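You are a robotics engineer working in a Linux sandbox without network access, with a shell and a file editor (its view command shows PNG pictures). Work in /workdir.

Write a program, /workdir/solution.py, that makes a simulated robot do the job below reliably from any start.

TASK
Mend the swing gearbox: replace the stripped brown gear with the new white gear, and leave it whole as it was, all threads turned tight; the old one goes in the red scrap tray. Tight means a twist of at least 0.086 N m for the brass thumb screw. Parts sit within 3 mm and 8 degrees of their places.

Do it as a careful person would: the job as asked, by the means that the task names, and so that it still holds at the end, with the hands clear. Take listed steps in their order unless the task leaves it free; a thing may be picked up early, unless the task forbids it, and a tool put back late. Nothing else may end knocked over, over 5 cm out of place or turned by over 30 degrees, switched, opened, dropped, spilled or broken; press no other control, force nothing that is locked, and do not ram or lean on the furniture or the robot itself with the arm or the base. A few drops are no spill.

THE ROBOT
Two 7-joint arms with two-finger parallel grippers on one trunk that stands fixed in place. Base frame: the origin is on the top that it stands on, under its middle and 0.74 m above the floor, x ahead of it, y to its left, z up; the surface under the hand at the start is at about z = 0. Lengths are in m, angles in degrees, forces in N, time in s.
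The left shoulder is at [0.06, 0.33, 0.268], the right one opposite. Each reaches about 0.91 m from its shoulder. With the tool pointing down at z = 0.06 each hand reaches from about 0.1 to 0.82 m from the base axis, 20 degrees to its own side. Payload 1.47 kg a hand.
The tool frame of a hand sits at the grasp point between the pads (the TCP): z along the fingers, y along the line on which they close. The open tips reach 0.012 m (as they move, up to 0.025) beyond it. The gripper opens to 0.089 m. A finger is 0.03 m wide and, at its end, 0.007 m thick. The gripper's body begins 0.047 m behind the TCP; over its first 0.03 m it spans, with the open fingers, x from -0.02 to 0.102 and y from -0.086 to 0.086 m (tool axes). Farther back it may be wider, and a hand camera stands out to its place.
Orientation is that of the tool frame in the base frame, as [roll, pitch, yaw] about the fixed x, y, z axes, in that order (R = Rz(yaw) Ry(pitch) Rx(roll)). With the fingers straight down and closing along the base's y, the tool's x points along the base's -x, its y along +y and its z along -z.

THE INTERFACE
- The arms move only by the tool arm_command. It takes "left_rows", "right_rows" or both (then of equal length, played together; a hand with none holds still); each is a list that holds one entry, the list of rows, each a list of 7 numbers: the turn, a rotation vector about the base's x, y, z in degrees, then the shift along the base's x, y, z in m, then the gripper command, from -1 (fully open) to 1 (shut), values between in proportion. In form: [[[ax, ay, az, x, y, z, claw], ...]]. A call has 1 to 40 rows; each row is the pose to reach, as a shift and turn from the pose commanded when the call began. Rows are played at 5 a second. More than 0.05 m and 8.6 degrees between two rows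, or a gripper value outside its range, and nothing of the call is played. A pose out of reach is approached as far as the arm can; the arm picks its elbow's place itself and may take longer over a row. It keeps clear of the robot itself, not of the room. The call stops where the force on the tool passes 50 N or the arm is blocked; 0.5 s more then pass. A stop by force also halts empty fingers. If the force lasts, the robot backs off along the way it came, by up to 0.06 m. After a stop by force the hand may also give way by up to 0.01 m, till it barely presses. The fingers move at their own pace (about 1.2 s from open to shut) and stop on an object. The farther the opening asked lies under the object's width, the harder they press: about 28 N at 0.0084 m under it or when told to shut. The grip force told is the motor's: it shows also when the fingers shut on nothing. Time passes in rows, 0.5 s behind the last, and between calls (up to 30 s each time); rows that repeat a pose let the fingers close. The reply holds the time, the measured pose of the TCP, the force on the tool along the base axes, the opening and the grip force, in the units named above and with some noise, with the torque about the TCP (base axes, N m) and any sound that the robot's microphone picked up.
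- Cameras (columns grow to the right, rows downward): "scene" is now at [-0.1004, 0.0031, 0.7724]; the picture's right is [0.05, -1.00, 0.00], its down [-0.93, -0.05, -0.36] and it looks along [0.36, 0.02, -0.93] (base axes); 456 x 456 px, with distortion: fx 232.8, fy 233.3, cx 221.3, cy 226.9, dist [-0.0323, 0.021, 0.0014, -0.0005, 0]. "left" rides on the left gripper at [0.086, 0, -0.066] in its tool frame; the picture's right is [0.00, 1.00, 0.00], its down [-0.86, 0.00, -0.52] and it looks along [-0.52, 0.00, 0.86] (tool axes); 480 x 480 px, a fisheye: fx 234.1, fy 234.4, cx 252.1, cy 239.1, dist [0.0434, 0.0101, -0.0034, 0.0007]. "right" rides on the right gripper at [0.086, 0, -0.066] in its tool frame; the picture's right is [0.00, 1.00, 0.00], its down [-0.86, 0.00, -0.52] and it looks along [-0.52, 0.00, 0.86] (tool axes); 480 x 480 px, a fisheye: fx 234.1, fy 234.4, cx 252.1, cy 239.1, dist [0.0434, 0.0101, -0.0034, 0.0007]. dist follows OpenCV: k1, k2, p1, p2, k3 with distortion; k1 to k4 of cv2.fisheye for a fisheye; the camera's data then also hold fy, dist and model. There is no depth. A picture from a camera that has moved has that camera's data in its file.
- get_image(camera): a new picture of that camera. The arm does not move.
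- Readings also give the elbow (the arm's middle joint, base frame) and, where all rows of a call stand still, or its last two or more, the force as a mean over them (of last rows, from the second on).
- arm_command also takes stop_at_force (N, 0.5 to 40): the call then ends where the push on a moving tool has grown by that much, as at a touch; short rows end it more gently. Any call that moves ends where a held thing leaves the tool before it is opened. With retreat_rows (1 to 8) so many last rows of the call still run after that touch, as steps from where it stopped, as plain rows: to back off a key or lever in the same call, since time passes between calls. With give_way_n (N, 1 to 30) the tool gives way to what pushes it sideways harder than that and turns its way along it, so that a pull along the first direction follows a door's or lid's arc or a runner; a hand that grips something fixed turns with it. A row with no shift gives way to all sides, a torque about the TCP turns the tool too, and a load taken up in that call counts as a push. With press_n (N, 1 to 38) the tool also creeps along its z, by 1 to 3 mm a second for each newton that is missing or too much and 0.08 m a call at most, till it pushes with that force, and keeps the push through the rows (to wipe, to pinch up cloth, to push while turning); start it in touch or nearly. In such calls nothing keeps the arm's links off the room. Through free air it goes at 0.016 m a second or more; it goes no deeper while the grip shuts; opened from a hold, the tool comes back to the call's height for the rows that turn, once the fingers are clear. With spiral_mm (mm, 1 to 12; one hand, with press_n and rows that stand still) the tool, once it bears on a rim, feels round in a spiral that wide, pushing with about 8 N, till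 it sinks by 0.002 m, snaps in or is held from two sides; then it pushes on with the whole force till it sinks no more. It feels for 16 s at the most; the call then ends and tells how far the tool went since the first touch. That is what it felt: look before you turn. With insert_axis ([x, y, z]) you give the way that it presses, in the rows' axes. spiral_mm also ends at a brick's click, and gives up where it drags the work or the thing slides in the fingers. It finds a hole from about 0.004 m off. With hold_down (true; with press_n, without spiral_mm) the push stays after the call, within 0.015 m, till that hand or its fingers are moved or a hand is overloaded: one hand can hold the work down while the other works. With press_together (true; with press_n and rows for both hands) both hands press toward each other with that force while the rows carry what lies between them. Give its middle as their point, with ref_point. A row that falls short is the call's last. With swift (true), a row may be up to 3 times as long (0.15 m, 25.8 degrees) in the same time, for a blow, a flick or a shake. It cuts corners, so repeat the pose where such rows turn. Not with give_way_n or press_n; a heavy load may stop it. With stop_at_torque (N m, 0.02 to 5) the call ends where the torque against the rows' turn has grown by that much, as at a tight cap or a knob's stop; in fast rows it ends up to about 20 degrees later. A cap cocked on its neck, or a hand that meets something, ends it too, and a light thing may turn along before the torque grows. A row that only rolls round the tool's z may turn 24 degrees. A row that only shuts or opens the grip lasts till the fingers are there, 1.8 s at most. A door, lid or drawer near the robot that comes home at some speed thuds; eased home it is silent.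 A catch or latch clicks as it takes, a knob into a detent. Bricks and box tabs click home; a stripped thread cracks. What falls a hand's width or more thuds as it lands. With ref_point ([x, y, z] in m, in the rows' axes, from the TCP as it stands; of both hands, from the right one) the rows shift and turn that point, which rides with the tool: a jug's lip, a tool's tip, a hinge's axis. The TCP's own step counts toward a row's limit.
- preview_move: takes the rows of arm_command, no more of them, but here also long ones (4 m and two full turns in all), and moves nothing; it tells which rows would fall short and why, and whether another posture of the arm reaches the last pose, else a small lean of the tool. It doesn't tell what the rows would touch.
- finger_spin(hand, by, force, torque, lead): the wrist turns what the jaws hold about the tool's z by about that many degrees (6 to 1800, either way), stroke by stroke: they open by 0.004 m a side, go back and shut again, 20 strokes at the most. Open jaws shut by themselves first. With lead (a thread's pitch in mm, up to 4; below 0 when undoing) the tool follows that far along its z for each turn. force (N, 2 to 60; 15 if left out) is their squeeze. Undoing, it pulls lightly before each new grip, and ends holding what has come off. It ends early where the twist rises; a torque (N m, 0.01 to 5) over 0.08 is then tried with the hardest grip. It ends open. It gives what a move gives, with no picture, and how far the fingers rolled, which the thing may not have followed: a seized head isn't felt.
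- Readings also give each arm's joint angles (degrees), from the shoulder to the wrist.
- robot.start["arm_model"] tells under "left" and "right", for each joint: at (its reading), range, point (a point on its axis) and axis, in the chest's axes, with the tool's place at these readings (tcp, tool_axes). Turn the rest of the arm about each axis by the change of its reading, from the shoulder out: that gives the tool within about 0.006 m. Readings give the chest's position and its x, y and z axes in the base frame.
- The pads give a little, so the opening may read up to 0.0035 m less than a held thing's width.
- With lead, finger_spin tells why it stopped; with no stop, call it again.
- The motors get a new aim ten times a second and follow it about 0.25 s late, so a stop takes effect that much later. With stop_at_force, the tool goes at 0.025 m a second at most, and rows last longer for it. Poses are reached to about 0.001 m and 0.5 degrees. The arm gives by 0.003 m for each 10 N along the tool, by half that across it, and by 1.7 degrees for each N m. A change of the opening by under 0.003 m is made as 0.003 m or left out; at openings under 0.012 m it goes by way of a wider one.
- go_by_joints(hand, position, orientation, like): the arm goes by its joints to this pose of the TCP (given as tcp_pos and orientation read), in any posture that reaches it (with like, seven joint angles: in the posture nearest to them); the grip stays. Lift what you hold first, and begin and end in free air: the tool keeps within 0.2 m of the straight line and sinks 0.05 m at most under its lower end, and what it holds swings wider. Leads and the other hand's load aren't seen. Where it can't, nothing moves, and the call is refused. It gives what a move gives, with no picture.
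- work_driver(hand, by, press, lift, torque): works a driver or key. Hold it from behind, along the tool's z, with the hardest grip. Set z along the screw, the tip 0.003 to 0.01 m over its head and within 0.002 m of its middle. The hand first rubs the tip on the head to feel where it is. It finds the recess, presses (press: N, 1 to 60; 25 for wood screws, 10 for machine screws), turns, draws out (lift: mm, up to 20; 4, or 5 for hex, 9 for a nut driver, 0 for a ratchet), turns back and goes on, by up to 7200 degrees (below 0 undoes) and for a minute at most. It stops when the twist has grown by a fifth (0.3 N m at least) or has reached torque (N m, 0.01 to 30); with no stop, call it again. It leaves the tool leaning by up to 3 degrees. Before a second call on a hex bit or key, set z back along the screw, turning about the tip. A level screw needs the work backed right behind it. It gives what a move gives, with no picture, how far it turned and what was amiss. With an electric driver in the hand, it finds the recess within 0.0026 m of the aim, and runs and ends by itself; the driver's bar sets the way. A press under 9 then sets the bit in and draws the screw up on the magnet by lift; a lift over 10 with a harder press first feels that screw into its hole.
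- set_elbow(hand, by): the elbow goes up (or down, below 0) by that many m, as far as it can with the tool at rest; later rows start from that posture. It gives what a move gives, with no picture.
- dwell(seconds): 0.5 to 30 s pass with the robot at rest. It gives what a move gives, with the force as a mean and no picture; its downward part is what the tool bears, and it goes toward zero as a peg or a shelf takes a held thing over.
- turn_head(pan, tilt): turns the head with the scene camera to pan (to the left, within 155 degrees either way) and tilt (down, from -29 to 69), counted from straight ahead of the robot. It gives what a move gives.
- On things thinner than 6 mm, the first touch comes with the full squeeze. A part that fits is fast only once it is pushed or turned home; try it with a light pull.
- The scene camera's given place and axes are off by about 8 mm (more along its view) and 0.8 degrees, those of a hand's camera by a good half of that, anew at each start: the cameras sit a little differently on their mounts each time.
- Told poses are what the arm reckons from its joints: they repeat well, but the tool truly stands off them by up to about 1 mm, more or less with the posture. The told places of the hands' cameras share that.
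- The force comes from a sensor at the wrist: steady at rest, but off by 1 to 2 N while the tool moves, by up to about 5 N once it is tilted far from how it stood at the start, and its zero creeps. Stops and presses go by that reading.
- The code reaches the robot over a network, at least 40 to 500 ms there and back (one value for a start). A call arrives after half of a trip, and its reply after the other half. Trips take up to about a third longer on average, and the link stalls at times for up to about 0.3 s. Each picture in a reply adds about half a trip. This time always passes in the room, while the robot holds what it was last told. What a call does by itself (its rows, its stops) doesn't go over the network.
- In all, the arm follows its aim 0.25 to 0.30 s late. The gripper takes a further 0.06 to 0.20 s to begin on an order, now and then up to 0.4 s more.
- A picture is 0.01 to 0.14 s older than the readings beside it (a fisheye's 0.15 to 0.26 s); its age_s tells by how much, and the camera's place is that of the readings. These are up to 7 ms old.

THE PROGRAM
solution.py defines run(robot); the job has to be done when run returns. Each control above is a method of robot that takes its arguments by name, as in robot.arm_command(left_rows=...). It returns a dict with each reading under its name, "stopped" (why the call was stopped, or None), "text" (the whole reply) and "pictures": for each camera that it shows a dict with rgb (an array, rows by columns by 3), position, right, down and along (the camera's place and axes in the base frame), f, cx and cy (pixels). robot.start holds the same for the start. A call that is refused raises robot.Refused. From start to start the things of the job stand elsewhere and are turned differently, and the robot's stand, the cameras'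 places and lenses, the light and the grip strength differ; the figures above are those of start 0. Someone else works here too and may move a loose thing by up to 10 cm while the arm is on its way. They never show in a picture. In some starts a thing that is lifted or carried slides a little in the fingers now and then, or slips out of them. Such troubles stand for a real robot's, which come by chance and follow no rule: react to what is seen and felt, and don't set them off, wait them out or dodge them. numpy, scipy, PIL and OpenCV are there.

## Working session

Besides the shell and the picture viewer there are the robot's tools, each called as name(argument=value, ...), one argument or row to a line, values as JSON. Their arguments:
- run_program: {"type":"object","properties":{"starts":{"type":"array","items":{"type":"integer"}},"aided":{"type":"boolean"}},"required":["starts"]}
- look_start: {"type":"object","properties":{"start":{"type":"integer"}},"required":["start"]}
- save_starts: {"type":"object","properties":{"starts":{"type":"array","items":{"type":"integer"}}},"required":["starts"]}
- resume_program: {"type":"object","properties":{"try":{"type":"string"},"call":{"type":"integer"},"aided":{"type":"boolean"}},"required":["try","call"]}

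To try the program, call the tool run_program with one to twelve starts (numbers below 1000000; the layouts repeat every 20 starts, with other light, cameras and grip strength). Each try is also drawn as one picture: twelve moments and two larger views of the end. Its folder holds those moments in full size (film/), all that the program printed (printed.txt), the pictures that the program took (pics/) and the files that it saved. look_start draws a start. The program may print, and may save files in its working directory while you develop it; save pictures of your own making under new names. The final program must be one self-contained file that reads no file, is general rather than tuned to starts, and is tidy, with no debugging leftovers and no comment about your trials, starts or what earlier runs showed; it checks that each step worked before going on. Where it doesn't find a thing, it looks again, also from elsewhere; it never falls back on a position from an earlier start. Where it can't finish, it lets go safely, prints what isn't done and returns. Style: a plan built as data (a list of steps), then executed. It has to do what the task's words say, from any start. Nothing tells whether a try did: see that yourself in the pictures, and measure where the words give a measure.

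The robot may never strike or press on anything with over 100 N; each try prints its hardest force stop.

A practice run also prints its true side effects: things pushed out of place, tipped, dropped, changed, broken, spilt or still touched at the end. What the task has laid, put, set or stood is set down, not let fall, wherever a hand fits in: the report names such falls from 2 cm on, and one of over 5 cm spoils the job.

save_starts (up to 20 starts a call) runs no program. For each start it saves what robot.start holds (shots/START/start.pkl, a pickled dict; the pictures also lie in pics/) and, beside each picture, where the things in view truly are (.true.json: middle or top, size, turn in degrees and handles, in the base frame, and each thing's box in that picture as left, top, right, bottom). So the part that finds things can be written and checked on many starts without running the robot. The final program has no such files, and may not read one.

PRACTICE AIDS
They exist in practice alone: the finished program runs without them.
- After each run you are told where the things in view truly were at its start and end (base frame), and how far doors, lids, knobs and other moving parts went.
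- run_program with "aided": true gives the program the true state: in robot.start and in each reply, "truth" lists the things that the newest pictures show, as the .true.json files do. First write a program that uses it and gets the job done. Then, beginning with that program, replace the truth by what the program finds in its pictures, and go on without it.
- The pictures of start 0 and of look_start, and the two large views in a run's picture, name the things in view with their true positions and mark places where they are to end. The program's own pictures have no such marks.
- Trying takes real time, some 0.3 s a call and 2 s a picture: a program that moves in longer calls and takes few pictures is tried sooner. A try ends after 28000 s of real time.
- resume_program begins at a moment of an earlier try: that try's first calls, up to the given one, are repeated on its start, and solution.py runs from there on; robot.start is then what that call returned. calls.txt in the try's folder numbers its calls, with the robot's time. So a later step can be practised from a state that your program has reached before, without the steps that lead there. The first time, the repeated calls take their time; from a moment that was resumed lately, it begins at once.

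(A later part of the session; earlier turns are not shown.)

run_program(
  starts=[10,1,2,4,6,7,8,11,12,15,17,19],
  aided=true,
)

```text
start 10: the program ran to its end; ended at 963 s after 555 calls; force stops 0; side effects: none; picture: runs/016_start10/film.png
truly, at the start (base frame, m): white gear middle [0.463, 0.012, 0.013], turned 28.0 degrees; cream gearbox cover middle [0.323, -0.133, 0.081], turned -90.0 degrees; brass thumb screw middle [0.283, -0.12, 0.081], turned -90.0 degrees; brass thumb screw middle [0.363, -0.12, 0.081], turned -90.0 degrees; black swing knob middle [0.323, -0.12, 0.105], turned -90.0 degrees; red scrap tray top [0.303, 0.135, 0.004], turned -90.0 degrees; leaflet middle [0.57, -0.232, 0.133], turned -90.0 degrees; screw block middle [0.368, -0.355, 0.009], turned -90.0 degrees; red scrap tray middle [0.303, 0.135, 0.012], turned -90.0 degrees; black dimmer knob middle [0.353, 0.295, 0.008], turned -90.0 degrees; cream fan regulator middle [0.273, 0.325, 0.02], turned -90.0 degrees
truly, at the end (base frame, m): white gear middle [0.323, -0.12, 0.069], turned 28.0 degrees; cream gearbox cover middle [0.323, -0.133, 0.081], turned -90.0 degrees; brass thumb screw middle [0.283, -0.12, 0.081], turned 132.0 degrees; brass thumb screw middle [0.363, -0.12, 0.081], turned -140.0 degrees; black swing knob middle [0.323, -0.12, 0.105], turned -90.0 degrees; stripped brown gear middle [0.303, 0.134, 0.017], turned -90.0 degrees; red scrap tray top [0.303, 0.135, 0.004], turned -90.0 degrees; red scrap tray middle [0.303, 0.135, 0.012], turned -90.0 degrees; black dimmer knob middle [0.353, 0.295, 0.008], turned -90.0 degrees; white socket module middle [0.273, 0.41, 0.015], turned -90.0 degrees; cream fan regulator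 middle [0.273, 0.325, 0.02], turned -90.0 degrees; fan switchboard middle [0.333, 0.6, 0.023], turned -90.0 degrees; grey dimmer module middle [0.353, 0.42, 0.02], turned -90.0 degrees; blue regulator knob middle [0.353, 0.355, 0.008], turned -55.0 degrees; leaflet middle [0.57, -0.232, 0.133], turned -90.0 degrees
27 88 The near screw: it slipped out of the fingers. Trying again.
295 411 443 477 514 The cover: it slipped out of the fingers. Trying again.
585 618 648 674 702 802 902 938 950 959

start 1: the program ran to its end; ended at 881 s after 471 calls; force stops 0; side effects: none; picture: runs/016_start1/film.png
truly, at the start (base frame, m): white gear middle [0.42, -0.003, 0.013], turned -106.0 degrees; cream gearbox cover middle [0.323, -0.033, 0.081], turned -90.0 degrees; brass thumb screw middle [0.283, -0.02, 0.081], turned -90.0 degrees; brass thumb screw middle [0.363, -0.02, 0.081], turned -90.0 degrees; black swing knob middle [0.323, -0.02, 0.105], turned -90.0 degrees; red scrap tray top [0.208, 0.029, 0.004], turned -142.0 degrees; leaflet middle [0.624, 0.011, 0.133], turned -87.0 degrees; screw block middle [0.368, -0.255, 0.009], turned -90.0 degrees; black dimmer knob middle [0.353, 0.395, 0.008], turned -90.0 degrees; red scrap tray middle [0.208, 0.029, 0.012], turned -142.0 degrees; cream fan regulator middle [0.273, 0.425, 0.02], turned -90.0 degrees; blue regulator knob middle [0.353, 0.455, 0.008], turned -55.0 degrees
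truly, at the end (base frame, m): white gear middle [0.323, -0.02, 0.069], turned 164.0 degrees; cream gearbox cover middle [0.323, -0.033, 0.081], turned -89.0 degrees; brass thumb screw middle [0.283, -0.02, 0.081], turned -114.0 degrees; brass thumb screw middle [0.363, -0.02, 0.081], turned -140.0 degrees; black swing knob middle [0.323, -0.02, 0.105], turned -90.0 degrees; stripped brown gear middle [0.208, 0.028, 0.017], turned -90.0 degrees; red scrap tray top [0.208, 0.029, 0.004], turned -142.0 degrees; red scrap tray middle [0.208, 0.029, 0.012], turned -142.0 degrees; white socket module middle [0.273, 0.51, 0.015], turned -90.0 degrees; cream fan regulator middle [0.273, 0.425, 0.02], turned -90.0 degrees; grey dimmer module middle [0.353, 0.52, 0.02], turned -90.0 degrees; blue regulator knob middle [0.353, 0.455, 0.008], turned -55.0 degrees; black dimmer knob middle [0.353, 0.395, 0.008], turned -90.0 degrees; screw block middle [0.368, -0.256, 0.009], turned -90.0 degrees; fan switchboard middle [0.333, 0.7, 0.023], turned -90.0 degrees
28 91 208 331 366 399 446 485 520 550 578 611 713 816 852 868 877

start 2: the program ran to its end; ended at 881 s after 455 calls; force stops 0; side effects: none; picture: runs/016_start2/film.png
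truly, at the start (base frame, m): white gear middle [0.186, -0.126, 0.013], turned -101.0 degrees; cream gearbox cover middle [0.323, -0.133, 0.081], turned -90.0 degrees; brass thumb screw middle [0.283, -0.12, 0.081], turned -90.0 degrees; brass thumb screw middle [0.363, -0.12, 0.081], turned -90.0 degrees; black swing knob middle [0.323, -0.12, 0.105], turned -90.0 degrees; red scrap tray top [0.303, 0.135, 0.004], turned -90.0 degrees; screw block middle [0.368, -0.355, 0.009], turned -90.0 degrees; leaflet middle [0.573, -0.05, 0.133], turned -81.0 degrees; red scrap tray middle [0.303, 0.135, 0.012], turned -90.0 degrees; black dimmer knob middle [0.353, 0.295, 0.008], turned -90.0 degrees; cream fan regulator middle [0.273, 0.325, 0.02], turned -90.0 degrees; blue regulator knob middle [0.353, 0.355, 0.008], turned -55.0 degrees
truly, at the end (base frame, m): white gear middle [0.323, -0.12, 0.069], turned -100.0 degrees; cream gearbox cover middle [0.324, -0.133, 0.081], turned -89.0 degrees; brass thumb screw middle [0.283, -0.12, 0.081], turned -118.0 degrees; brass thumb screw middle [0.363, -0.12, 0.081], turned -112.0 degrees; black swing knob middle [0.323, -0.12, 0.105], turned -90.0 degrees; stripped brown gear middle [0.303, 0.139, 0.017], turned -90.0 degrees; red scrap tray top [0.303, 0.135, 0.004], turned -90.0 degrees; red scrap tray middle [0.303, 0.135, 0.012], turned -90.0 degrees; black dimmer knob middle [0.353, 0.295, 0.008], turned -90.0 degrees; cream fan regulator middle [0.273, 0.325, 0.02], turned -90.0 degrees; white socket module middle [0.273, 0.41, 0.015], turned -90.0 degrees; leaflet middle [0.573, -0.05, 0.133], turned -81.0 degrees; fan switchboard middle [0.333, 0.6, 0.023], turned -90.0 degrees; grey dimmer module middle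 [0.353, 0.42, 0.02], turned -90.0 degrees; blue regulator knob middle [0.353, 0.355, 0.008], turned -55.0 degrees
30 90 208 330 366 400 438 475 511 545 576 606 709 818 854 867 877

start 4: the program ran to its end; ended at 957 s after 482 calls; force stops 0; side effects: none; picture: runs/016_start4/film.png
truly, at the start (base frame, m): white gear middle [0.251, -0.268, 0.013], turned -141.0 degrees; cream gearbox cover middle [0.323, -0.183, 0.081], turned -90.0 degrees; brass thumb screw middle [0.283, -0.17, 0.081], turned -90.0 degrees; brass thumb screw middle [0.363, -0.17, 0.081], turned -90.0 degrees; black swing knob middle [0.323, -0.17, 0.105], turned -90.0 degrees; red scrap tray top [0.303, 0.085, 0.004], turned -90.0 degrees; leaflet middle [0.564, -0.167, 0.133], turned -83.0 degrees; red scrap tray middle [0.303, 0.085, 0.012], turned -90.0 degrees; screw block middle [0.368, -0.405, 0.009], turned -90.0 degrees; black dimmer knob middle [0.353, 0.245, 0.008], turned -90.0 degrees
truly, at the end (base frame, m): white gear middle [0.323, -0.17, 0.069], turned -140.0 degrees; cream gearbox cover middle [0.323, -0.183, 0.081], turned -90.0 degrees; brass thumb screw middle [0.283, -0.17, 0.081], turned -114.0 degrees; brass thumb screw middle [0.363, -0.17, 0.081], turned -111.0 degrees; black swing knob middle [0.323, -0.17, 0.105], turned -91.0 degrees; stripped brown gear middle [0.303, 0.087, 0.017], turned -91.0 degrees; red scrap tray top [0.303, 0.085, 0.004], turned -90.0 degrees; red scrap tray middle [0.303, 0.085, 0.012], turned -90.0 degrees; black dimmer knob middle [0.353, 0.245, 0.008], turned -90.0 degrees; cream fan regulator middle [0.273, 0.275, 0.02], turned -90.0 degrees; fan switchboard middle [0.333, 0.55, 0.023],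 turned -90.0 degrees; white socket module middle [0.273, 0.36, 0.015], turned -90.0 degrees; leaflet middle [0.564, -0.167, 0.133], turned -83.0 degrees; blue regulator knob middle [0.353, 0.305, 0.008], turned -55.0 degrees; grey dimmer module middle [0.353, 0.37, 0.02], turned -90.0 degrees
31 95 219 349 385 421 464 513 563 599 631 664 791 897 930 943 953

start 6: the program ran to its end; ended at 1001 s after 479 calls; force stops 0; side effects: none; picture: runs/016_start6/film.png
truly, at the start (base frame, m): white gear middle [0.373, -0.099, 0.013], turned -129.0 degrees; cream gearbox cover middle [0.273, -0.083, 0.081], turned -90.0 degrees; brass thumb screw middle [0.233, -0.07, 0.081], turned -90.0 degrees; brass thumb screw middle [0.313, -0.07, 0.081], turned -90.0 degrees; black swing knob middle [0.273, -0.07, 0.105], turned -90.0 degrees; red scrap tray top [0.253, 0.185, 0.004], turned -90.0 degrees; leaflet middle [0.512, 0.051, 0.133], turned -91.0 degrees; red scrap tray middle [0.253, 0.185, 0.012], turned -90.0 degrees; screw block middle [0.318, -0.305, 0.009], turned -90.0 degrees; black dimmer knob middle [0.303, 0.345, 0.008], turned -90.0 degrees
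truly, at the end (base frame, m): white gear middle [0.273, -0.07, 0.069], turned 140.0 degrees; cream gearbox cover middle [0.274, -0.083, 0.081], turned -90.0 degrees; brass thumb screw middle [0.233, -0.07, 0.081], turned -112.0 degrees; brass thumb screw middle [0.313, -0.07, 0.081], turned -133.0 degrees; black swing knob middle [0.273, -0.07, 0.105], turned -90.0 degrees; stripped brown gear middle [0.254, 0.185, 0.017], turned -90.0 degrees; red scrap tray top [0.253, 0.185, 0.004], turned -90.0 degrees; red scrap tray middle [0.253, 0.185, 0.012], turned -90.0 degrees; leaflet middle [0.512, 0.051, 0.133], turned -91.0 degrees; white socket module middle [0.223, 0.46, 0.015], turned -90.0 degrees; black dimmer knob middle [0.303, 0.345, 0.008], turned -90.0 degrees; grey dimmer module middle [0.303, 0.47, 0.02], turned -90.0 degrees; cream fan regulator middle [0.223, 0.375, 0.02], turned -90.0 degrees; blue regulator knob middle [0.303, 0.405, 0.008], turned -55.0 degrees; fan switchboard middle [0.283, 0.65, 0.023], turned -90.0 degrees
32 96 240 376 412 455 506 557 598 630 671 708 817 928 967 984 997

start 7: the program ran to its end; ended at 846 s after 472 calls; force stops 0; side effects: none; picture: runs/016_start7/film.png
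truly, at the start (base frame, m): white gear middle [0.331, -0.146, 0.013], turned 81.0 degrees; cream gearbox cover middle [0.273, -0.083, 0.081], turned -90.0 degrees; brass thumb screw middle [0.233, -0.07, 0.081], turned -90.0 degrees; brass thumb screw middle [0.313, -0.07, 0.081], turned -90.0 degrees; black swing knob middle [0.273, -0.07, 0.105], turned -90.0 degrees; red scrap tray top [0.253, 0.185, 0.004], turned -90.0 degrees; leaflet middle [0.538, 0.045, 0.133], turned -101.0 degrees; screw block middle [0.318, -0.305, 0.009], turned -90.0 degrees; red scrap tray middle [0.253, 0.185, 0.012], turned -90.0 degrees; black dimmer knob middle [0.303, 0.345, 0.008], turned -90.0 degrees
truly, at the end (base frame, m): white gear middle [0.273, -0.07, 0.069], turned 82.0 degrees; cream gearbox cover middle [0.273, -0.083, 0.081], turned -90.0 degrees; brass thumb screw middle [0.233, -0.07, 0.081], turned -117.0 degrees; brass thumb screw middle [0.313, -0.07, 0.081], turned -132.0 degrees; black swing knob middle [0.273, -0.07, 0.105], turned -89.0 degrees; stripped brown gear middle [0.253, 0.183, 0.017], turned -90.0 degrees; red scrap tray top [0.253, 0.185, 0.004], turned -90.0 degrees; red scrap tray middle [0.253, 0.185, 0.012], turned -90.0 degrees; white socket module middle [0.223, 0.46, 0.015], turned -90.0 degrees; black dimmer knob middle [0.303, 0.345, 0.008], turned -90.0 degrees; grey dimmer module middle [0.303, 0.47, 0.02], turned -90.0 degrees; leaflet middle [0.538, 0.045, 0.133], turned -101.0 degrees; cream fan regulator middle [0.223, 0.375, 0.02], turned -90.0 degrees; blue regulator knob middle [0.303, 0.405, 0.008], turned -55.0 degrees; fan switchboard middle [0.283, 0.65, 0.023], turned -90.0 degrees
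26 85 204 326 359 393 437 471 503 531 565 594 691 791 821 833 842

start 8: the program ran to its end; ended at 970 s after 483 calls; force stops 0; side effects: none; picture: runs/016_start8/film.png
truly, at the start (base frame, m): white gear middle [0.115, -0.043, 0.013], turned -120.0 degrees; cream gearbox cover middle [0.273, -0.083, 0.081], turned -90.0 degrees; brass thumb screw middle [0.233, -0.07, 0.081], turned -90.0 degrees; brass thumb screw middle [0.313, -0.07, 0.081], turned -90.0 degrees; black swing knob middle [0.273, -0.07, 0.105], turned -90.0 degrees; red scrap tray top [0.253, 0.185, 0.004], turned -90.0 degrees; leaflet middle [0.513, -0.092, 0.133], turned -90.0 degrees; screw block middle [0.318, -0.305, 0.009], turned -90.0 degrees; red scrap tray middle [0.253, 0.185, 0.012], turned -90.0 degrees; black dimmer knob middle [0.303, 0.345, 0.008], turned -90.0 degrees
truly, at the end (base frame, m): white gear middle [0.273, -0.07, 0.069], turned -104.0 degrees; cream gearbox cover middle [0.273, -0.083, 0.081], turned -90.0 degrees; brass thumb screw middle [0.233, -0.07, 0.081], turned -112.0 degrees; brass thumb screw middle [0.313, -0.07, 0.081], turned -42.0 degrees; black swing knob middle [0.273, -0.07, 0.105], turned -90.0 degrees; stripped brown gear middle [0.253, 0.184, 0.017], turned -89.0 degrees; red scrap tray top [0.253, 0.185, 0.004], turned -90.0 degrees; red scrap tray middle [0.253, 0.185, 0.012], turned -90.0 degrees; white socket module middle [0.223, 0.46, 0.015], turned -90.0 degrees; black dimmer knob middle [0.303, 0.345, 0.008], turned -90.0 degrees; grey dimmer module middle [0.303, 0.47, 0.02], turned -90.0 degrees; cream fan regulator middle [0.223, 0.375, 0.02], turned -90.0 degrees; blue regulator knob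 middle [0.303, 0.405, 0.008], turned -55.0 degrees; fan switchboard middle [0.283, 0.65, 0.023], turned -90.0 degrees; leaflet middle [0.513, -0.092, 0.133], turned -90.0 degrees
29 90 217 379 417 455 512 560 597 629 662 697 805 910 943 956 966

start 11: the program ran to its end; ended at 943 s after 464 calls; force stops 0; side effects: none; picture: runs/016_start11/film.png
truly, at the start (base frame, m): white gear middle [0.265, 0.053, 0.013], turned 31.0 degrees; cream gearbox cover middle [0.323, -0.033, 0.081], turned -90.0 degrees; brass thumb screw middle [0.283, -0.02, 0.081], turned -90.0 degrees; brass thumb screw middle [0.363, -0.02, 0.081], turned -90.0 degrees; black swing knob middle [0.323, -0.02, 0.105], turned -90.0 degrees; red scrap tray top [0.303, 0.235, 0.004], turned -90.0 degrees; screw block middle [0.368, -0.255, 0.009], turned -90.0 degrees; leaflet middle [0.601, -0.108, 0.133], turned -86.0 degrees; red scrap tray middle [0.303, 0.235, 0.012], turned -90.0 degrees; black dimmer knob middle [0.353, 0.395, 0.008], turned -90.0 degrees; cream fan regulator middle [0.273, 0.425, 0.02], turned -90.0 degrees; blue regulator knob middle [0.353, 0.455, 0.008], turned -55.0 degrees
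truly, at the end (base frame, m): white gear middle [0.323, -0.02, 0.069], turned -59.0 degrees; cream gearbox cover middle [0.323, -0.033, 0.081], turned -90.0 degrees; brass thumb screw middle [0.283, -0.02, 0.081], turned -120.0 degrees; brass thumb screw middle [0.363, -0.02, 0.081], turned -133.0 degrees; black swing knob middle [0.323, -0.02, 0.105], turned -91.0 degrees; stripped brown gear middle [0.303, 0.234, 0.017], turned -90.0 degrees; red scrap tray top [0.303, 0.235, 0.004], turned -90.0 degrees; red scrap tray middle [0.303, 0.235, 0.012], turned -90.0 degrees; white socket module middle [0.273, 0.51, 0.015], turned -90.0 degrees; black dimmer knob middle [0.353, 0.395, 0.008], turned -90.0 degrees; cream fan regulator middle [0.273, 0.425, 0.02], turned -90.0 degrees; grey dimmer module middle [0.353, 0.52, 0.02], turned -90.0 degrees; blue regulator knob middle [0.353, 0.455, 0.008], turned -55.0 degrees; fan switchboard middle [0.333, 0.7, 0.023], turned -90.0 degrees
30 96 224 354 389 430 477 524 563 599 633 666 768 877 910 928 939

start 12: the program ran to its end; ended at 851 s after 460 calls; force stops 0; side effects: none; picture: runs/016_start12/film.png
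truly, at the start (base frame, m): white gear middle [0.316, -0.168, 0.013], turned 156.0 degrees; cream gearbox cover middle [0.323, -0.033, 0.081], turned -90.0 degrees; brass thumb screw middle [0.283, -0.02, 0.081], turned -90.0 degrees; brass thumb screw middle [0.363, -0.02, 0.081], turned -90.0 degrees; black swing knob middle [0.323, -0.02, 0.105], turned -90.0 degrees; red scrap tray top [0.226, -0.017, 0.004], turned 100.0 degrees; leaflet middle [0.587, -0.015, 0.133], turned -103.0 degrees; red scrap tray middle [0.226, -0.017, 0.012], turned 100.0 degrees; screw block middle [0.368, -0.255, 0.009], turned -90.0 degrees; black dimmer knob middle [0.353, 0.395, 0.008], turned -90.0 degrees; cream fan regulator middle [0.273, 0.425, 0.02], turned -90.0 degrees
truly, at the end (base frame, m): white gear middle [0.323, -0.02, 0.069], turned 155.0 degrees; cream gearbox cover middle [0.323, -0.033, 0.081], turned -91.0 degrees; brass thumb screw middle [0.283, -0.02, 0.081], turned -116.0 degrees; brass thumb screw middle [0.363, -0.02, 0.081], turned 18.0 degrees; black swing knob middle [0.323, -0.02, 0.105], turned -90.0 degrees; stripped brown gear middle [0.223, -0.002, 0.017], turned -75.0 degrees; red scrap tray top [0.226, -0.017, 0.004], turned 100.0 degrees; red scrap tray middle [0.226, -0.017, 0.012], turned 100.0 degrees; white socket module middle [0.273, 0.51, 0.015], turned -90.0 degrees; cream fan regulator middle [0.273, 0.425, 0.02], turned -90.0 degrees; grey dimmer module middle [0.353, 0.52, 0.02], turned -90.0 degrees; screw block middle [0.369, -0.256, 0.009], turned -90.0 degrees; blue regulator knob middle [0.353, 0.455, 0.008], turned -55.0 degrees; black dimmer knob middle [0.353, 0.395, 0.008], turned -90.0 degrees; fan switchboard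 middle [0.333, 0.7, 0.023], turned -90.0 degrees; leaflet middle [0.587, -0.015, 0.133], turned -103.0 degrees
26 87 202 330 360 392 434 469 502 534 562 591 686 795 825 839 847

start 15: the program ran to its end; ended at 583 s after 327 calls; force stops 0; side effects: none; picture: runs/016_start15/film.png
truly, at the start (base frame, m): white gear middle [0.203, -0.088, 0.013], turned 36.0 degrees; cream gearbox cover middle [0.323, -0.033, 0.081], turned -90.0 degrees; brass thumb screw middle [0.283, -0.02, 0.081], turned -90.0 degrees; brass thumb screw middle [0.363, -0.02, 0.081], turned -90.0 degrees; black swing knob middle [0.323, -0.02, 0.105], turned -90.0 degrees; red scrap tray top [0.197, 0.018, 0.004], turned 1.0 degrees; leaflet middle [0.535, 0.012, 0.133], turned -87.0 degrees; screw block middle [0.368, -0.255, 0.009], turned -90.0 degrees; red scrap tray middle [0.197, 0.018, 0.012], turned 1.0 degrees; black dimmer knob middle [0.353, 0.395, 0.008], turned -90.0 degrees
truly, at the end (base frame, m): white gear middle [0.203, -0.088, 0.013], turned 36.0 degrees; cream gearbox cover middle [0.323, -0.033, 0.081], turned -90.0 degrees; brass thumb screw middle [0.372, -0.283, 0.024], turned 97.0 degrees; brass thumb screw middle [0.375, -0.241, 0.024], turned -101.0 degrees; black swing knob middle [0.299, -0.179, 0.01], turned -90.0 degrees; red scrap tray top [0.197, 0.018, 0.004], turned 1.0 degrees; screw block middle [0.373, -0.262, 0.009], turned -93.0 degrees; white socket module middle [0.273, 0.51, 0.015], turned -90.0 degrees; cream fan regulator middle [0.273, 0.425, 0.02], turned -90.0 degrees; leaflet middle [0.535, 0.012, 0.133], turned -87.0 degrees; grey dimmer module middle [0.353, 0.52, 0.02], turned -90.0 degrees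; blue regulator knob middle [0.353, 0.455, 0.008], turned -55.0 degrees; black dimmer knob middle [0.353, 0.395, 0.008], turned -90.0 degrees; fan switchboard middle [0.333, 0.7, 0.023], turned -90.0 degrees; red scrap tray middle [0.197, 0.018, 0.012], turned 1.0 degrees
27 90 212 The far screw didn't go down into its place. Trying again.
The far screw didn't go down into its place. Trying again.
The far screw didn't go down into its place. Trying again.
The far screw didn't go down into its place. Trying again.
The far screw didn't go down into its place. Trying again.
The far screw didn't go down into its place. Trying again.
Stopped: there is nowhere to set the far screw down.
Not done: take the far screw out; lift the cover off; put the brown gear in the scrap tray; fit the white gear; put the cover on; put the far screw in; start the far screw's thread; put the near screw in; start the near screw's thread; tighten the near screw; tighten the far screw; put the knob on; press the knob home; check the work.
The far screw didn't go down into its place. Trying again.
The far screw didn't go down into its place. Trying again.

start 17: the program ran to its end; ended at 863 s after 464 calls; force stops 0; side effects: none; picture: runs/016_start17/film.png
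truly, at the start (base frame, m): white gear middle [0.419, -0.188, 0.013], turned 172.0 degrees; cream gearbox cover middle [0.323, -0.233, 0.081], turned -90.0 degrees; brass thumb screw middle [0.283, -0.22, 0.081], turned -90.0 degrees; brass thumb screw middle [0.363, -0.22, 0.081], turned -90.0 degrees; black swing knob middle [0.323, -0.22, 0.105], turned -90.0 degrees; red scrap tray top [0.303, 0.035, 0.004], turned -90.0 degrees; screw block middle [0.368, -0.455, 0.009], turned -90.0 degrees; leaflet middle [0.589, -0.248, 0.133], turned -78.0 degrees; red scrap tray middle [0.303, 0.035, 0.012], turned -90.0 degrees; black dimmer knob middle [0.353, 0.195, 0.008], turned -90.0 degrees; blue regulator knob middle [0.353, 0.255, 0.008], turned -55.0 degrees; cream fan regulator middle [0.273, 0.225, 0.02], turned -90.0 degrees
truly, at the end (base frame, m): white gear middle [0.323, -0.22, 0.069], turned 96.0 degrees; cream gearbox cover middle [0.323, -0.233, 0.081], turned -90.0 degrees; brass thumb screw middle [0.283, -0.22, 0.081], turned -107.0 degrees; brass thumb screw middle [0.363, -0.22, 0.081], turned -114.0 degrees; black swing knob middle [0.323, -0.22, 0.105], turned -90.0 degrees; stripped brown gear middle [0.303, 0.034, 0.017], turned -90.0 degrees; red scrap tray top [0.303, 0.035, 0.004], turned -90.0 degrees; red scrap tray middle [0.303, 0.035, 0.012], turned -90.0 degrees; black dimmer knob middle [0.353, 0.195, 0.008], turned -90.0 degrees; fan switchboard middle [0.333, 0.5, 0.023], turned -90.0 degrees; cream fan regulator middle [0.273, 0.225, 0.02], turned -90.0 degrees; blue regulator knob middle [0.353, 0.255, 0.008], turned -55.0 degrees; white socket module middle [0.273, 0.31, 0.015], turned -90.0 degrees; grey dimmer module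 middle [0.353, 0.32, 0.02], turned -90.0 degrees; leaflet middle [0.589, -0.248, 0.133], turned -78.0 degrees
33 89 223 335 368 403 455 491 528 555 583 612 712 814 839 850 859

start 19: the program ran to its end; ended at 819 s after 457 calls; force stops 0; side effects: none; picture: runs/016_start19/film.png
truly, at the start (base frame, m): white gear middle [0.126, -0.142, 0.013], turned -151.0 degrees; cream gearbox cover middle [0.323, -0.183, 0.081], turned -90.0 degrees; brass thumb screw middle [0.283, -0.17, 0.081], turned -90.0 degrees; brass thumb screw middle [0.363, -0.17, 0.081], turned -90.0 degrees; black swing knob middle [0.323, -0.17, 0.105], turned -90.0 degrees; red scrap tray top [0.303, 0.085, 0.004], turned -90.0 degrees; screw block middle [0.368, -0.405, 0.009], turned -90.0 degrees; leaflet middle [0.615, -0.09, 0.133], turned -89.0 degrees; red scrap tray middle [0.303, 0.085, 0.012], turned -90.0 degrees; black dimmer knob middle [0.353, 0.245, 0.008], turned -90.0 degrees
truly, at the end (base frame, m): white gear middle [0.323, -0.17, 0.069], turned -150.0 degrees; cream gearbox cover middle [0.322, -0.183, 0.081], turned -91.0 degrees; brass thumb screw middle [0.283, -0.17, 0.081], turned -100.0 degrees; brass thumb screw middle [0.363, -0.17, 0.081], turned -118.0 degrees; black swing knob middle [0.323, -0.17, 0.105], turned -90.0 degrees; stripped brown gear middle [0.304, 0.084, 0.017], turned -90.0 degrees; red scrap tray top [0.303, 0.085, 0.004], turned -90.0 degrees; red scrap tray middle [0.303, 0.085, 0.012], turned -90.0 degrees; black dimmer knob middle [0.353, 0.245, 0.008], turned -90.0 degrees; cream fan regulator middle [0.273, 0.275, 0.02], turned -90.0 degrees; fan switchboard middle [0.333, 0.55, 0.023], turned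 -90.0 degrees; white socket module middle [0.273, 0.36, 0.015], turned -90.0 degrees; leaflet middle [0.615, -0.09, 0.133], turned -89.0 degrees; blue regulator knob middle [0.353, 0.305, 0.008], turned -55.0 degrees; grey dimmer module middle [0.353, 0.37, 0.02], turned -90.0 degrees
27 83 205 318 348 377 413 449 480 508 541 569 663 761 795 807 816
```

```bash
cd /workdir; python3 dev/sum.py 016 | cut -c1-250 | head -170
```

```text
#### 016_start1
 s0 [21]   measure_gearbox (1.3s) (6, 0.8, [322.8, -19.3], -0.0, [4.2, 3.0, 4.1], 'ERR [-0.2, 0.7, 0.0] true yaw -90.0 tilt 0')
 s5 [205]   find scrap tray loose merit 1.36 at [208.7, 30.8, 0.0] lean 0 heading -137.7 ERR [0.7, 1.8, 0.0] true yaw -142.0 tilt 0
 s16 [467]   find scrap tray loose merit 1.38 at [209.1, 30.2, 0.0] lean 0 heading -138.8 ERR [1.1, 1.2, 0.0] true yaw -142.0 tilt 0
 steps done 17
#### 016_start10
 s0 [21]   measure_gearbox (1.3s) (6, 0.78, [322.6, -119.7], -0.06, [1.1, -3.5, -1.4], 'ERR [-0.4, 0.3, 0.0] true yaw -90.0 tilt 0')
 s2  [89] t186.5 arm_command n14  p[320.6, -246.1, 144.9] o[179.8, -0.4, 148.0] F[-0.6, 0.5, -0.2] Tz-0.01 w0.0 heard: thud; stopped in row 7 (right hand): the held thing left the tool; the commanded pose is now the measured one
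 s2 [89] == The near screw: it slipped out of the fingers. Trying again.
 s2 [105]   find_fallen (4.8s) ('near screw', 3, 'merit 1.71 at [353.1, -293.6, 7.1] lean 67 az 114 ERR [0.1, 0.4, 0.1] true yaw -163.0 tilt 67')
 s2 [145]   find_fallen (4.9s) ('near screw', 3, 'merit 1.71 at [218.0, 0.8, 7.1] lean 67 az -97 ERR [-0.0, -0.2, 0.1] true yaw -8.0 tilt 67')
 s7  [316] t531.9 arm_command n17  p[166.8, 38.1, 162.1] o[179.9, -0.1, 90.1] F[-0.6, 0.2, -0.1] Tz-0.02 w0.0 stopped in row 17 (right hand): the held thing left the tool; the commanded pose is now the measured one
 s7 [316] == The cover: it slipped out of the fingers. Trying again.
 s7 [333]   find_fallen (2.4s) ('cover', 3, 'merit 1.88 at [168.0, 54.9, 8.5] lean 0 az 23 ERR [-0.8, -0.4, -0.5] true yaw -67.0 tilt 0')
 s14 [525]   update (0.4s) ('knob', [-0.3, -0.0, 24.6], 'lean', 0.1, 0.2, 'ERR [-0.2, 0.8, 0.3] true yaw -90.0 tilt 0')
 s14  [531] t932.4 arm_command n2 {'press_n': 6, 'spiral_mm': 3, 'insert_axis': [0, 0, -1]} p[323.2, -118.4, 120.8] o[-179.8, 0.0, 89.9] F[-0.1, 0.2, 0.6] Tz-0.01 w0.0195 stopped in row 2 (right hand): it sank and bears again, or is held from two sid
 steps done 17
#### 016_start11
 s0 [21]   measure_gearbox (1.3s) (6, 0.8, [322.6, -20.1], 0.0, [1.5, 1.8, 3.6], 'ERR [-0.4, -0.1, 0.0] true yaw -90.0 tilt 0')
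 s16 [463]   find brown gear loose merit 1.59 at [303.3, 234.5, 4.0] lean 0 heading 0.0 ERR [0.3, 0.5, -0.0] true yaw -90.0 tilt 0
 steps done 17
#### 016_start12
 s0 [21]   measure_gearbox (1.3s) (6, 0.68, [323.5, -20.6], -0.16, [-2.7, 2.1, 0.1], 'ERR [0.5, -0.6, 0.0] true yaw -90.0 tilt 0')
 s3  [167] t325.1 arm_command n2 {'press_n': 6, 'spiral_mm': 3, 'insert_axis': [0, 0, -1]} p[368.9, -278.6, 52.8] o[-179.7, 0.1, 89.5] F[0.1, -0.1, 0.5] Tz0.02 w0.0176 stopped in row 2 (right hand): it sank and bears again, or is held from two sides;
 steps done 17
#### 016_start15
 s0 [21]   measure_gearbox (1.3s) (6, 0.8, [323.1, -20.7], -0.13, [4.2, 2.7, 7.1], 'ERR [0.1, -0.7, 0.0] true yaw -90.0 tilt 0')
 s2 [99]   update (0.5s) ('near screw', [0.1, 0.0, 44.1], 'lean', 0.3, -0.1, 'ERR [1.2, -0.6, 0.5] true yaw 102.0 tilt 0')
 s3 [155]   memorise (0.0s) ('far screw', [0.9, -0.0, 42.0], 'seems', [-0.0, -0.7], 110.1, 'ERR [-1.5, -0.7, 2.6] true yaw 9.0 tilt 1')
 s3 [164]   update (0.5s) ('far screw', [0.9, -0.0, 42.0], 'lean', 0.3, -0.0, 'ERR [1.4, 1.5, 3.9] true yaw -101.0 tilt 1')
 s3  [170] t342.0 arm_command n2 {'press_n': 6, 'spiral_mm': 3, 'insert_axis': [0, 0, -1]} p[367.1, -232.6, 55.6] o[-179.7, 0.1, 89.6] F[-0.6, -0.3, 1.3] Tz0.0 w0.0176 stopped in row 2 (right hand): it sank and bears again, or is held from two sides;
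 s3 [172]   sink (0.0s) (np.False_, [-0.8, 2.6, 3.6])
 s3 [172] == The far screw didn't go down into its place. Trying again.
 s3 [181]   update (0.5s) ('far screw', [0.9, -0.0, 42.0], 'lean', 0.3, 0.1, 'ERR [0.7, 1.0, 3.0] true yaw -101.0 tilt 1')
 s3  [190] t367.6 arm_command n2 {'press_n': 6, 'spiral_mm': 3, 'insert_axis': [0, 0, -1]} p[366.8, -232.2, 55.6] o[-179.6, 0.1, 89.8] F[-0.5, -0.5, 1.1] Tz0.0 w0.0176 stopped in row 2 (right hand): it sank and bears again, or is held from two sides;
 s3 [192]   sink (0.0s) (np.False_, [0.9, 2.5, 3.5])
 s3 [192] == The far screw didn't go down into its place. Trying again.
 s3 [201]   update (0.6s) ('far screw', [0.9, -0.0, 42.0], 'lean', 0.3, -0.1, 'ERR [0.9, 1.3, 3.3] true yaw -101.0 tilt 1')
 s3  [210] t391.4 arm_command n2 {'press_n': 6, 'spiral_mm': 3, 'insert_axis': [0, 0, -1]} p[368.0, -233.1, 55.4] o[-179.9, -0.1, 90.3] F[-0.9, -0.4, 1.1] Tz0.01 w0.0176 stopped in row 2 (right hand): it sank and bears again, or is held from two side
 s3 [212]   sink (0.0s) (np.False_, [1.9, 1.4, 3.4])
 s3 [212] == The far screw didn't go down into its place. Trying again.
 s3 [221]   update (0.5s) ('far screw', [0.9, -0.0, 42.0], 'lean', 0.3, -0.2, 'ERR [0.5, 1.6, 3.2] true yaw -101.0 tilt 0')
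 s3  [227] t414.8 arm_command n2 {'press_n': 6, 'spiral_mm': 3, 'insert_axis': [0, 0, -1]} p[367.2, -233.4, 55.2] o[-179.5, 0.0, 89.8] F[-0.9, -0.4, 1.4] Tz0.02 w0.0176 stopped in row 2 (right hand): it sank and bears again, or is held from two sides
 s3 [229]   sink (0.0s) (np.False_, [0.2, 2.2, 3.2])
 s3 [229] == The far screw didn't go down into its place. Trying again.
 s3 [238]   update (0.5s) ('far screw', [0.9, -0.0, 42.0], 'lean', 0.2, 0.1, 'ERR [0.4, 1.5, 3.0] true yaw -101.0 tilt 1')
 s3  [247] t438.5 arm_command n2 {'press_n': 6, 'spiral_mm': 3, 'insert_axis': [0, 0, -1]} p[368.1, -235.0, 55.1] o[-179.9, 0.1, 89.8] F[-0.8, -0.6, 1.5] Tz0.01 w0.0176 stopped in row 2 (right hand): it sank and bears again, or is held from two sides
 s3 [249]   sink (0.0s) (np.False_, [1.8, 0.7, 3.1])
 s3 [249] == The far screw didn't go down into its place. Trying again.
 s3 [258]   update (0.5s) ('far screw', [0.9, -0.0, 44.7], 'lean', 0.3, -0.2, 'ERR [0.2, 0.7, 3.3] true yaw -102.0 tilt 0')
 s3  [267] t475.7 arm_command n2 {'press_n': 6, 'spiral_mm': 3, 'insert_axis': [0, 0, -1]} p[371.2, -238.1, 63.4] o[179.7, 0.1, 91.1] F[-1.4, 1.3, 5.9] Tz0.01 w0.0176
 s3 [269]   sink (0.0s) (np.False_, [1.7, -1.2, 8.8])
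 s3 [269] == The far screw didn't go down into its place. Trying again.
 s3 [270] == Stopped: there is nowhere to set the far screw down.
 s3 [270] == Not done: take the far screw out; lift the cover off; put the brown gear in the scrap tray; fit the white gear; put the cover on; put the far screw in; start the far screw's thread; put the near screw in; start the near screw's
 s3 [278]   update (0.5s) ('far screw', [-12.4, -0.0, 41.4], 'lean', 31.9, 0.1, 'ERR [0.3, 1.3, 2.3] true yaw -103.0 tilt 27')
 s3  [289] t503.8 arm_command n2 {'press_n': 6, 'spiral_mm': 3, 'insert_axis': [0, 0, -1]} p[369.1, -249.6, 54.7] o[180.0, -32.5, 90.1] F[-1.6, -0.5, 1.8] Tz-0.03 w0.0176 stopped in row 2 (right hand): it sank and bears again, or is held from two sid
 s3 [291]   sink (0.1s) (np.False_, [-1.4, -1.1, 3.1])
 s3 [291] == The far screw didn't go down into its place. Trying again.
 s3 [300]   update (0.4s) ('far screw', [-12.4, -0.0, 41.4], 'lean', 0.3, -0.1, 'ERR [0.7, -1.6, 2.8] true yaw -102.0 tilt 5')
 s3 [300]   follow (0.0s) ('screw block', True, [369.4, -260.2], 91.8, 'ERR [-0.6, -2.2, 0.0] true yaw -88.0 tilt 0')
 s3  [306] t539.5 arm_command n2 {'press_n': 6, 'spiral_mm': 3, 'insert_axis': [0, 0, -1]} p[372.3, -249.3, 54.0] o[179.8, -32.1, 88.7] F[-0.6, 1.5, 5.1] Tz-0.03 w0.0176
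 s3 [308]   sink (0.0s) (np.False_, [3.6, -0.1, 2.8])
 s3 [308] == The far screw didn't go down into its place. Trying again.
 s3 [317]   update (0.4s) ('far screw', [-15.0, -0.0, 39.6], 'lean', 7.3, 0.0, 'ERR [1.1, -1.9, 2.8] true yaw -101.0 tilt 0')
 s3 [317]   follow (0.0s) ('screw block', True, [371.6, -262.2], 89.6, 'ERR [-0.4, -2.2, 0.0] true yaw -91.0 tilt 0')
 s3  [322] t574.6 arm_command n2 {'press_n': 6, 'spiral_mm': 3, 'insert_axis': [0, 0, -1]} p[374.3, -254.3, 52.2] o[179.7, -39.2, 89.0] F[-0.9, 0.0, 4.6] Tz-0.07 w0.0176
 s3 [324]   sink (0.0s) (np.True_, [3.0, -0.9, 2.1])
 steps done 3
#### 016_start17
 s0 [21]   measure_gearbox (1.3s) (6, 0.77, [323.0, -219.8], -0.47, [0.6, -1.7, -0.5], 'ERR [-0.0, 0.2, 0.0] true yaw -90.0 tilt 0')
 s16 [460]   find scrap tray loose merit 1.76 at [302.4, 37.8, 0.0] lean 0 heading 89.7 ERR [-0.6, 2.8, 0.0] true yaw -90.0 tilt 0
 steps done 17
#### 016_start19
 s0 [21]   measure_gearbox (1.3s) (6, 0.72, [323.1, -169.8], -0.17, [-1.0, 0.6, -1.8], 'ERR [0.1, 0.2, 0.0] true yaw -90.0 tilt 0')
 s5 [207]   update (0.5s) ('brown gear', [0.1, -0.0, 39.6], 'lean', 0.2, -0.1, 'ERR [0.1, -0.4, 0.5] true yaw -90.0 tilt 0')
 s10  [326] t535.6 arm_command n2 {'press_n': 6, 'spiral_mm': 3, 'insert_axis': [0, 0, -1]} p[283.0, -170.7, 113.5] o[-179.6, -0.1, 90.2] F[0.1, -0.5, 0.5] Tz0.01 w0.0179 stopped in row 2 (right hand): it sank and bears again, or is held from two sid
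 s14  [433] t790.0 arm_command n2 {'press_n': 6, 'spiral_mm': 3, 'insert_axis': [0, 0, -1]} p[322.8, -169.1, 123.8] o[-179.8, -0.2, 89.9] F[0.2, -0.7, 1.5] Tz0.04 w0.0196 stopped in row 2 (right hand): it sank and bears again, or is held from two sid
 s16 [453]   find scrap tray loose merit 1.75 at [302.8, 87.7, 0.0] lean 0 heading 89.7 ERR [-0.2, 2.7, 0.0] true yaw -90.0 tilt 0
 steps done 17
#### 016_start2
 s0 [21]   measure_gearbox (1.3s) (6, 0.76, [323.1, -120.4], 0.04, [-1.4, 2.9, 4.7], 'ERR [0.1, -0.4, 0.0] true yaw -90.0 tilt 0')
 s5 [196]   find scrap tray loose merit 1.85 at [303.2, 137.4, 0.0] lean 0 heading -89.9 ERR [0.2, 2.4, 0.0] true yaw -90.0 tilt 0
 s5 [200]   follow (0.0s) ('scrap tray', True, [303.0, 138.8], -90.1, 'ERR [0.0, 3.8, 0.0] true yaw -90.0 tilt 0')
 steps done 17
#### 016_start4
 s0 [21]   measure_gearbox (1.3s) (6, 0.76, [323.0, -170.3], -0.5, [4.1, 0.9, -2.5], 'ERR [0.0, -0.3, 0.0] true yaw -90.0 tilt 0')
 s5 [210]   find scrap tray loose merit 1.80 at [302.8, 87.2, 0.0] lean 0 heading 89.6 ERR [-0.2, 2.2, 0.0] true yaw -90.0 tilt 0
 s7  [270] t506.5 arm_command n2 {'press_n': 6, 'spiral_mm': 3, 'insert_axis': [0, 0, -1]} p[323.2, -170.6, 101.1] o[-180.0, -0.1, 88.8] F[-0.6, 0.7, 0.4] Tz0.02 w0.0231 stopped in row 2 (right hand): it sank and bears again, or is held from two side
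 s14 [453]   update (0.4s) ('knob', [-0.2, 0.0, 24.7], 'lean', 0.1, -0.1, 'ERR [0.5, -0.1, -0.3] true yaw -91.0 tilt 0')
 s16 [478]   find scrap tray loose merit 1.63 at [305.4, 84.1, 0.0] lean 0 heading 89.6 ERR [2.4, -0.9, 0.0] true yaw -90.0 tilt 0
 s16 [481]   find brown gear loose merit 1.54 at [302.8, 86.6, 4.0] lean 0 heading 0.0 ERR [-0.2, -0.4, -0.0] true yaw -91.0 tilt 0
 steps done 17
#### 016_start6
 s0 [21]   measure_gearbox (1.3s) (6, 0.81, [273.1, -70.1], -0.17, [3.7, 0.7, -5.1], 'ERR [0.1, -0.1, 0.0] true yaw -90.0 tilt 0')
 s6  [243] t499.3 arm_command n2 {'press_n': 6, 'spiral_mm': 3, 'insert_axis': [0, 0, -1]} p[272.8, -78.0, 97.2] o[-180.0, -8.0, 89.9] F[-0.6, 0.3, 1.3] Tz0.01 w0.0133 stopped in row 2 (right hand): it sank and bears again, or is held from two sides;
 s7  [275] t550.7 arm_command n2 {'press_n': 6, 'spiral_mm': 3, 'insert_axis': [0, 0, -1]} p[273.2, -70.8, 102.8] o[-179.9, -0.1, 90.1] F[0.0, -0.4, 0.8] Tz0.0 w0.023 stopped in row 2 (right hand): it sank and bears again, or is held from two sides; 
 s14  [453] t960.7 arm_command n2 {'press_n': 6, 'spiral_mm': 3, 'insert_axis': [0, 0, -1]} p[272.4, -70.2, 123.8] o[180.0, -0.1, 89.9] F[0.2, 0.6, 0.2] Tz-0.02 w0.0195 stopped in row 2 (right hand): it sank and bears again, or is held from two sides
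 s16 [475]   find scrap tray loose merit 1.66 at [253.4, 187.4, 0.0] lean 0 heading 90.1 ERR [0.4, 2.4, 0.0] true yaw -90.0 tilt 0
 s16 [478]   find brown gear loose merit 1.56 at [254.2, 184.7, 4.0] lean 0 heading 0.0 ERR [0.2, -0.3, -0.0] true yaw -90.0 tilt 0
 steps done 17
#### 016_start7
 s0 [21]   measure_gearbox (1.3s) (6, 0.8, [272.8, -69.3], -0.06, [3.2, 1.3, 9.4], 'ERR [-0.2, 0.7, 0.0] true yaw -90.0 tilt 0')
 s6 [240]   memorise (0.0s) ('white gear', [-0.4, 0.0, 42.3], 'seems', [-1.3, 0.3], -0.0, 'ERR [-0.9, 2.2, 0.1] true yaw 82.0 tilt 0')
 s14 [438]   memorise (0.0s) ('knob', [-0.2, -0.0, 27.1], 'seems', [-0.7, 0.4], -0.3, 'ERR [-0.2, 2.4, 0.1] true yaw -90.0 tilt 0')
 steps done 17
#### 016_start8
 s0 [21]   measure_gearbox (1.4s) (6, 0.8, [273.8, -70.1], 0.11, [-1.2, 3.0, 10.4], 'ERR [0.8, -0.1, 0.0] true yaw -90.0 tilt 0')
 s6  [256] t506.1 arm_command n2 {'press_n': 6, 'spiral_mm': 3, 'insert_axis': [0, 0, -1]} p[272.7, -70.4, 98.2] o[179.6, -0.5, 90.5] F[0.7, 0.9, 1.5] Tz-0.01 w0.0139 stopped in row 2 (right hand): it sank and bears again, or is held from two sides; 
 s7  [288] t554.2 arm_command n2 {'press_n': 6, 'spiral_mm': 3, 'insert_axis': [0, 0, -1]} p[273.1, -70.3, 102.0] o[179.9, -0.1, 90.1] F[0.6, 0.0, 1.8] Tz-0.01 w0.0232 stopped in row 2 (right hand): it sank and bears again, or is held from two sides;
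 s14  [460] t937.0 arm_command n2 {'press_n': 6, 'spiral_mm': 3, 'insert_axis': [0, 0, -1]} p[273.0, -69.3, 123.5] o[179.9, 0.0, 90.3] F[-0.2, -0.3, 1.8] Tz-0.01 w0.0196 stopped in row 2 (right hand): it sank and bears again, or is held from two side
 steps done 17
```

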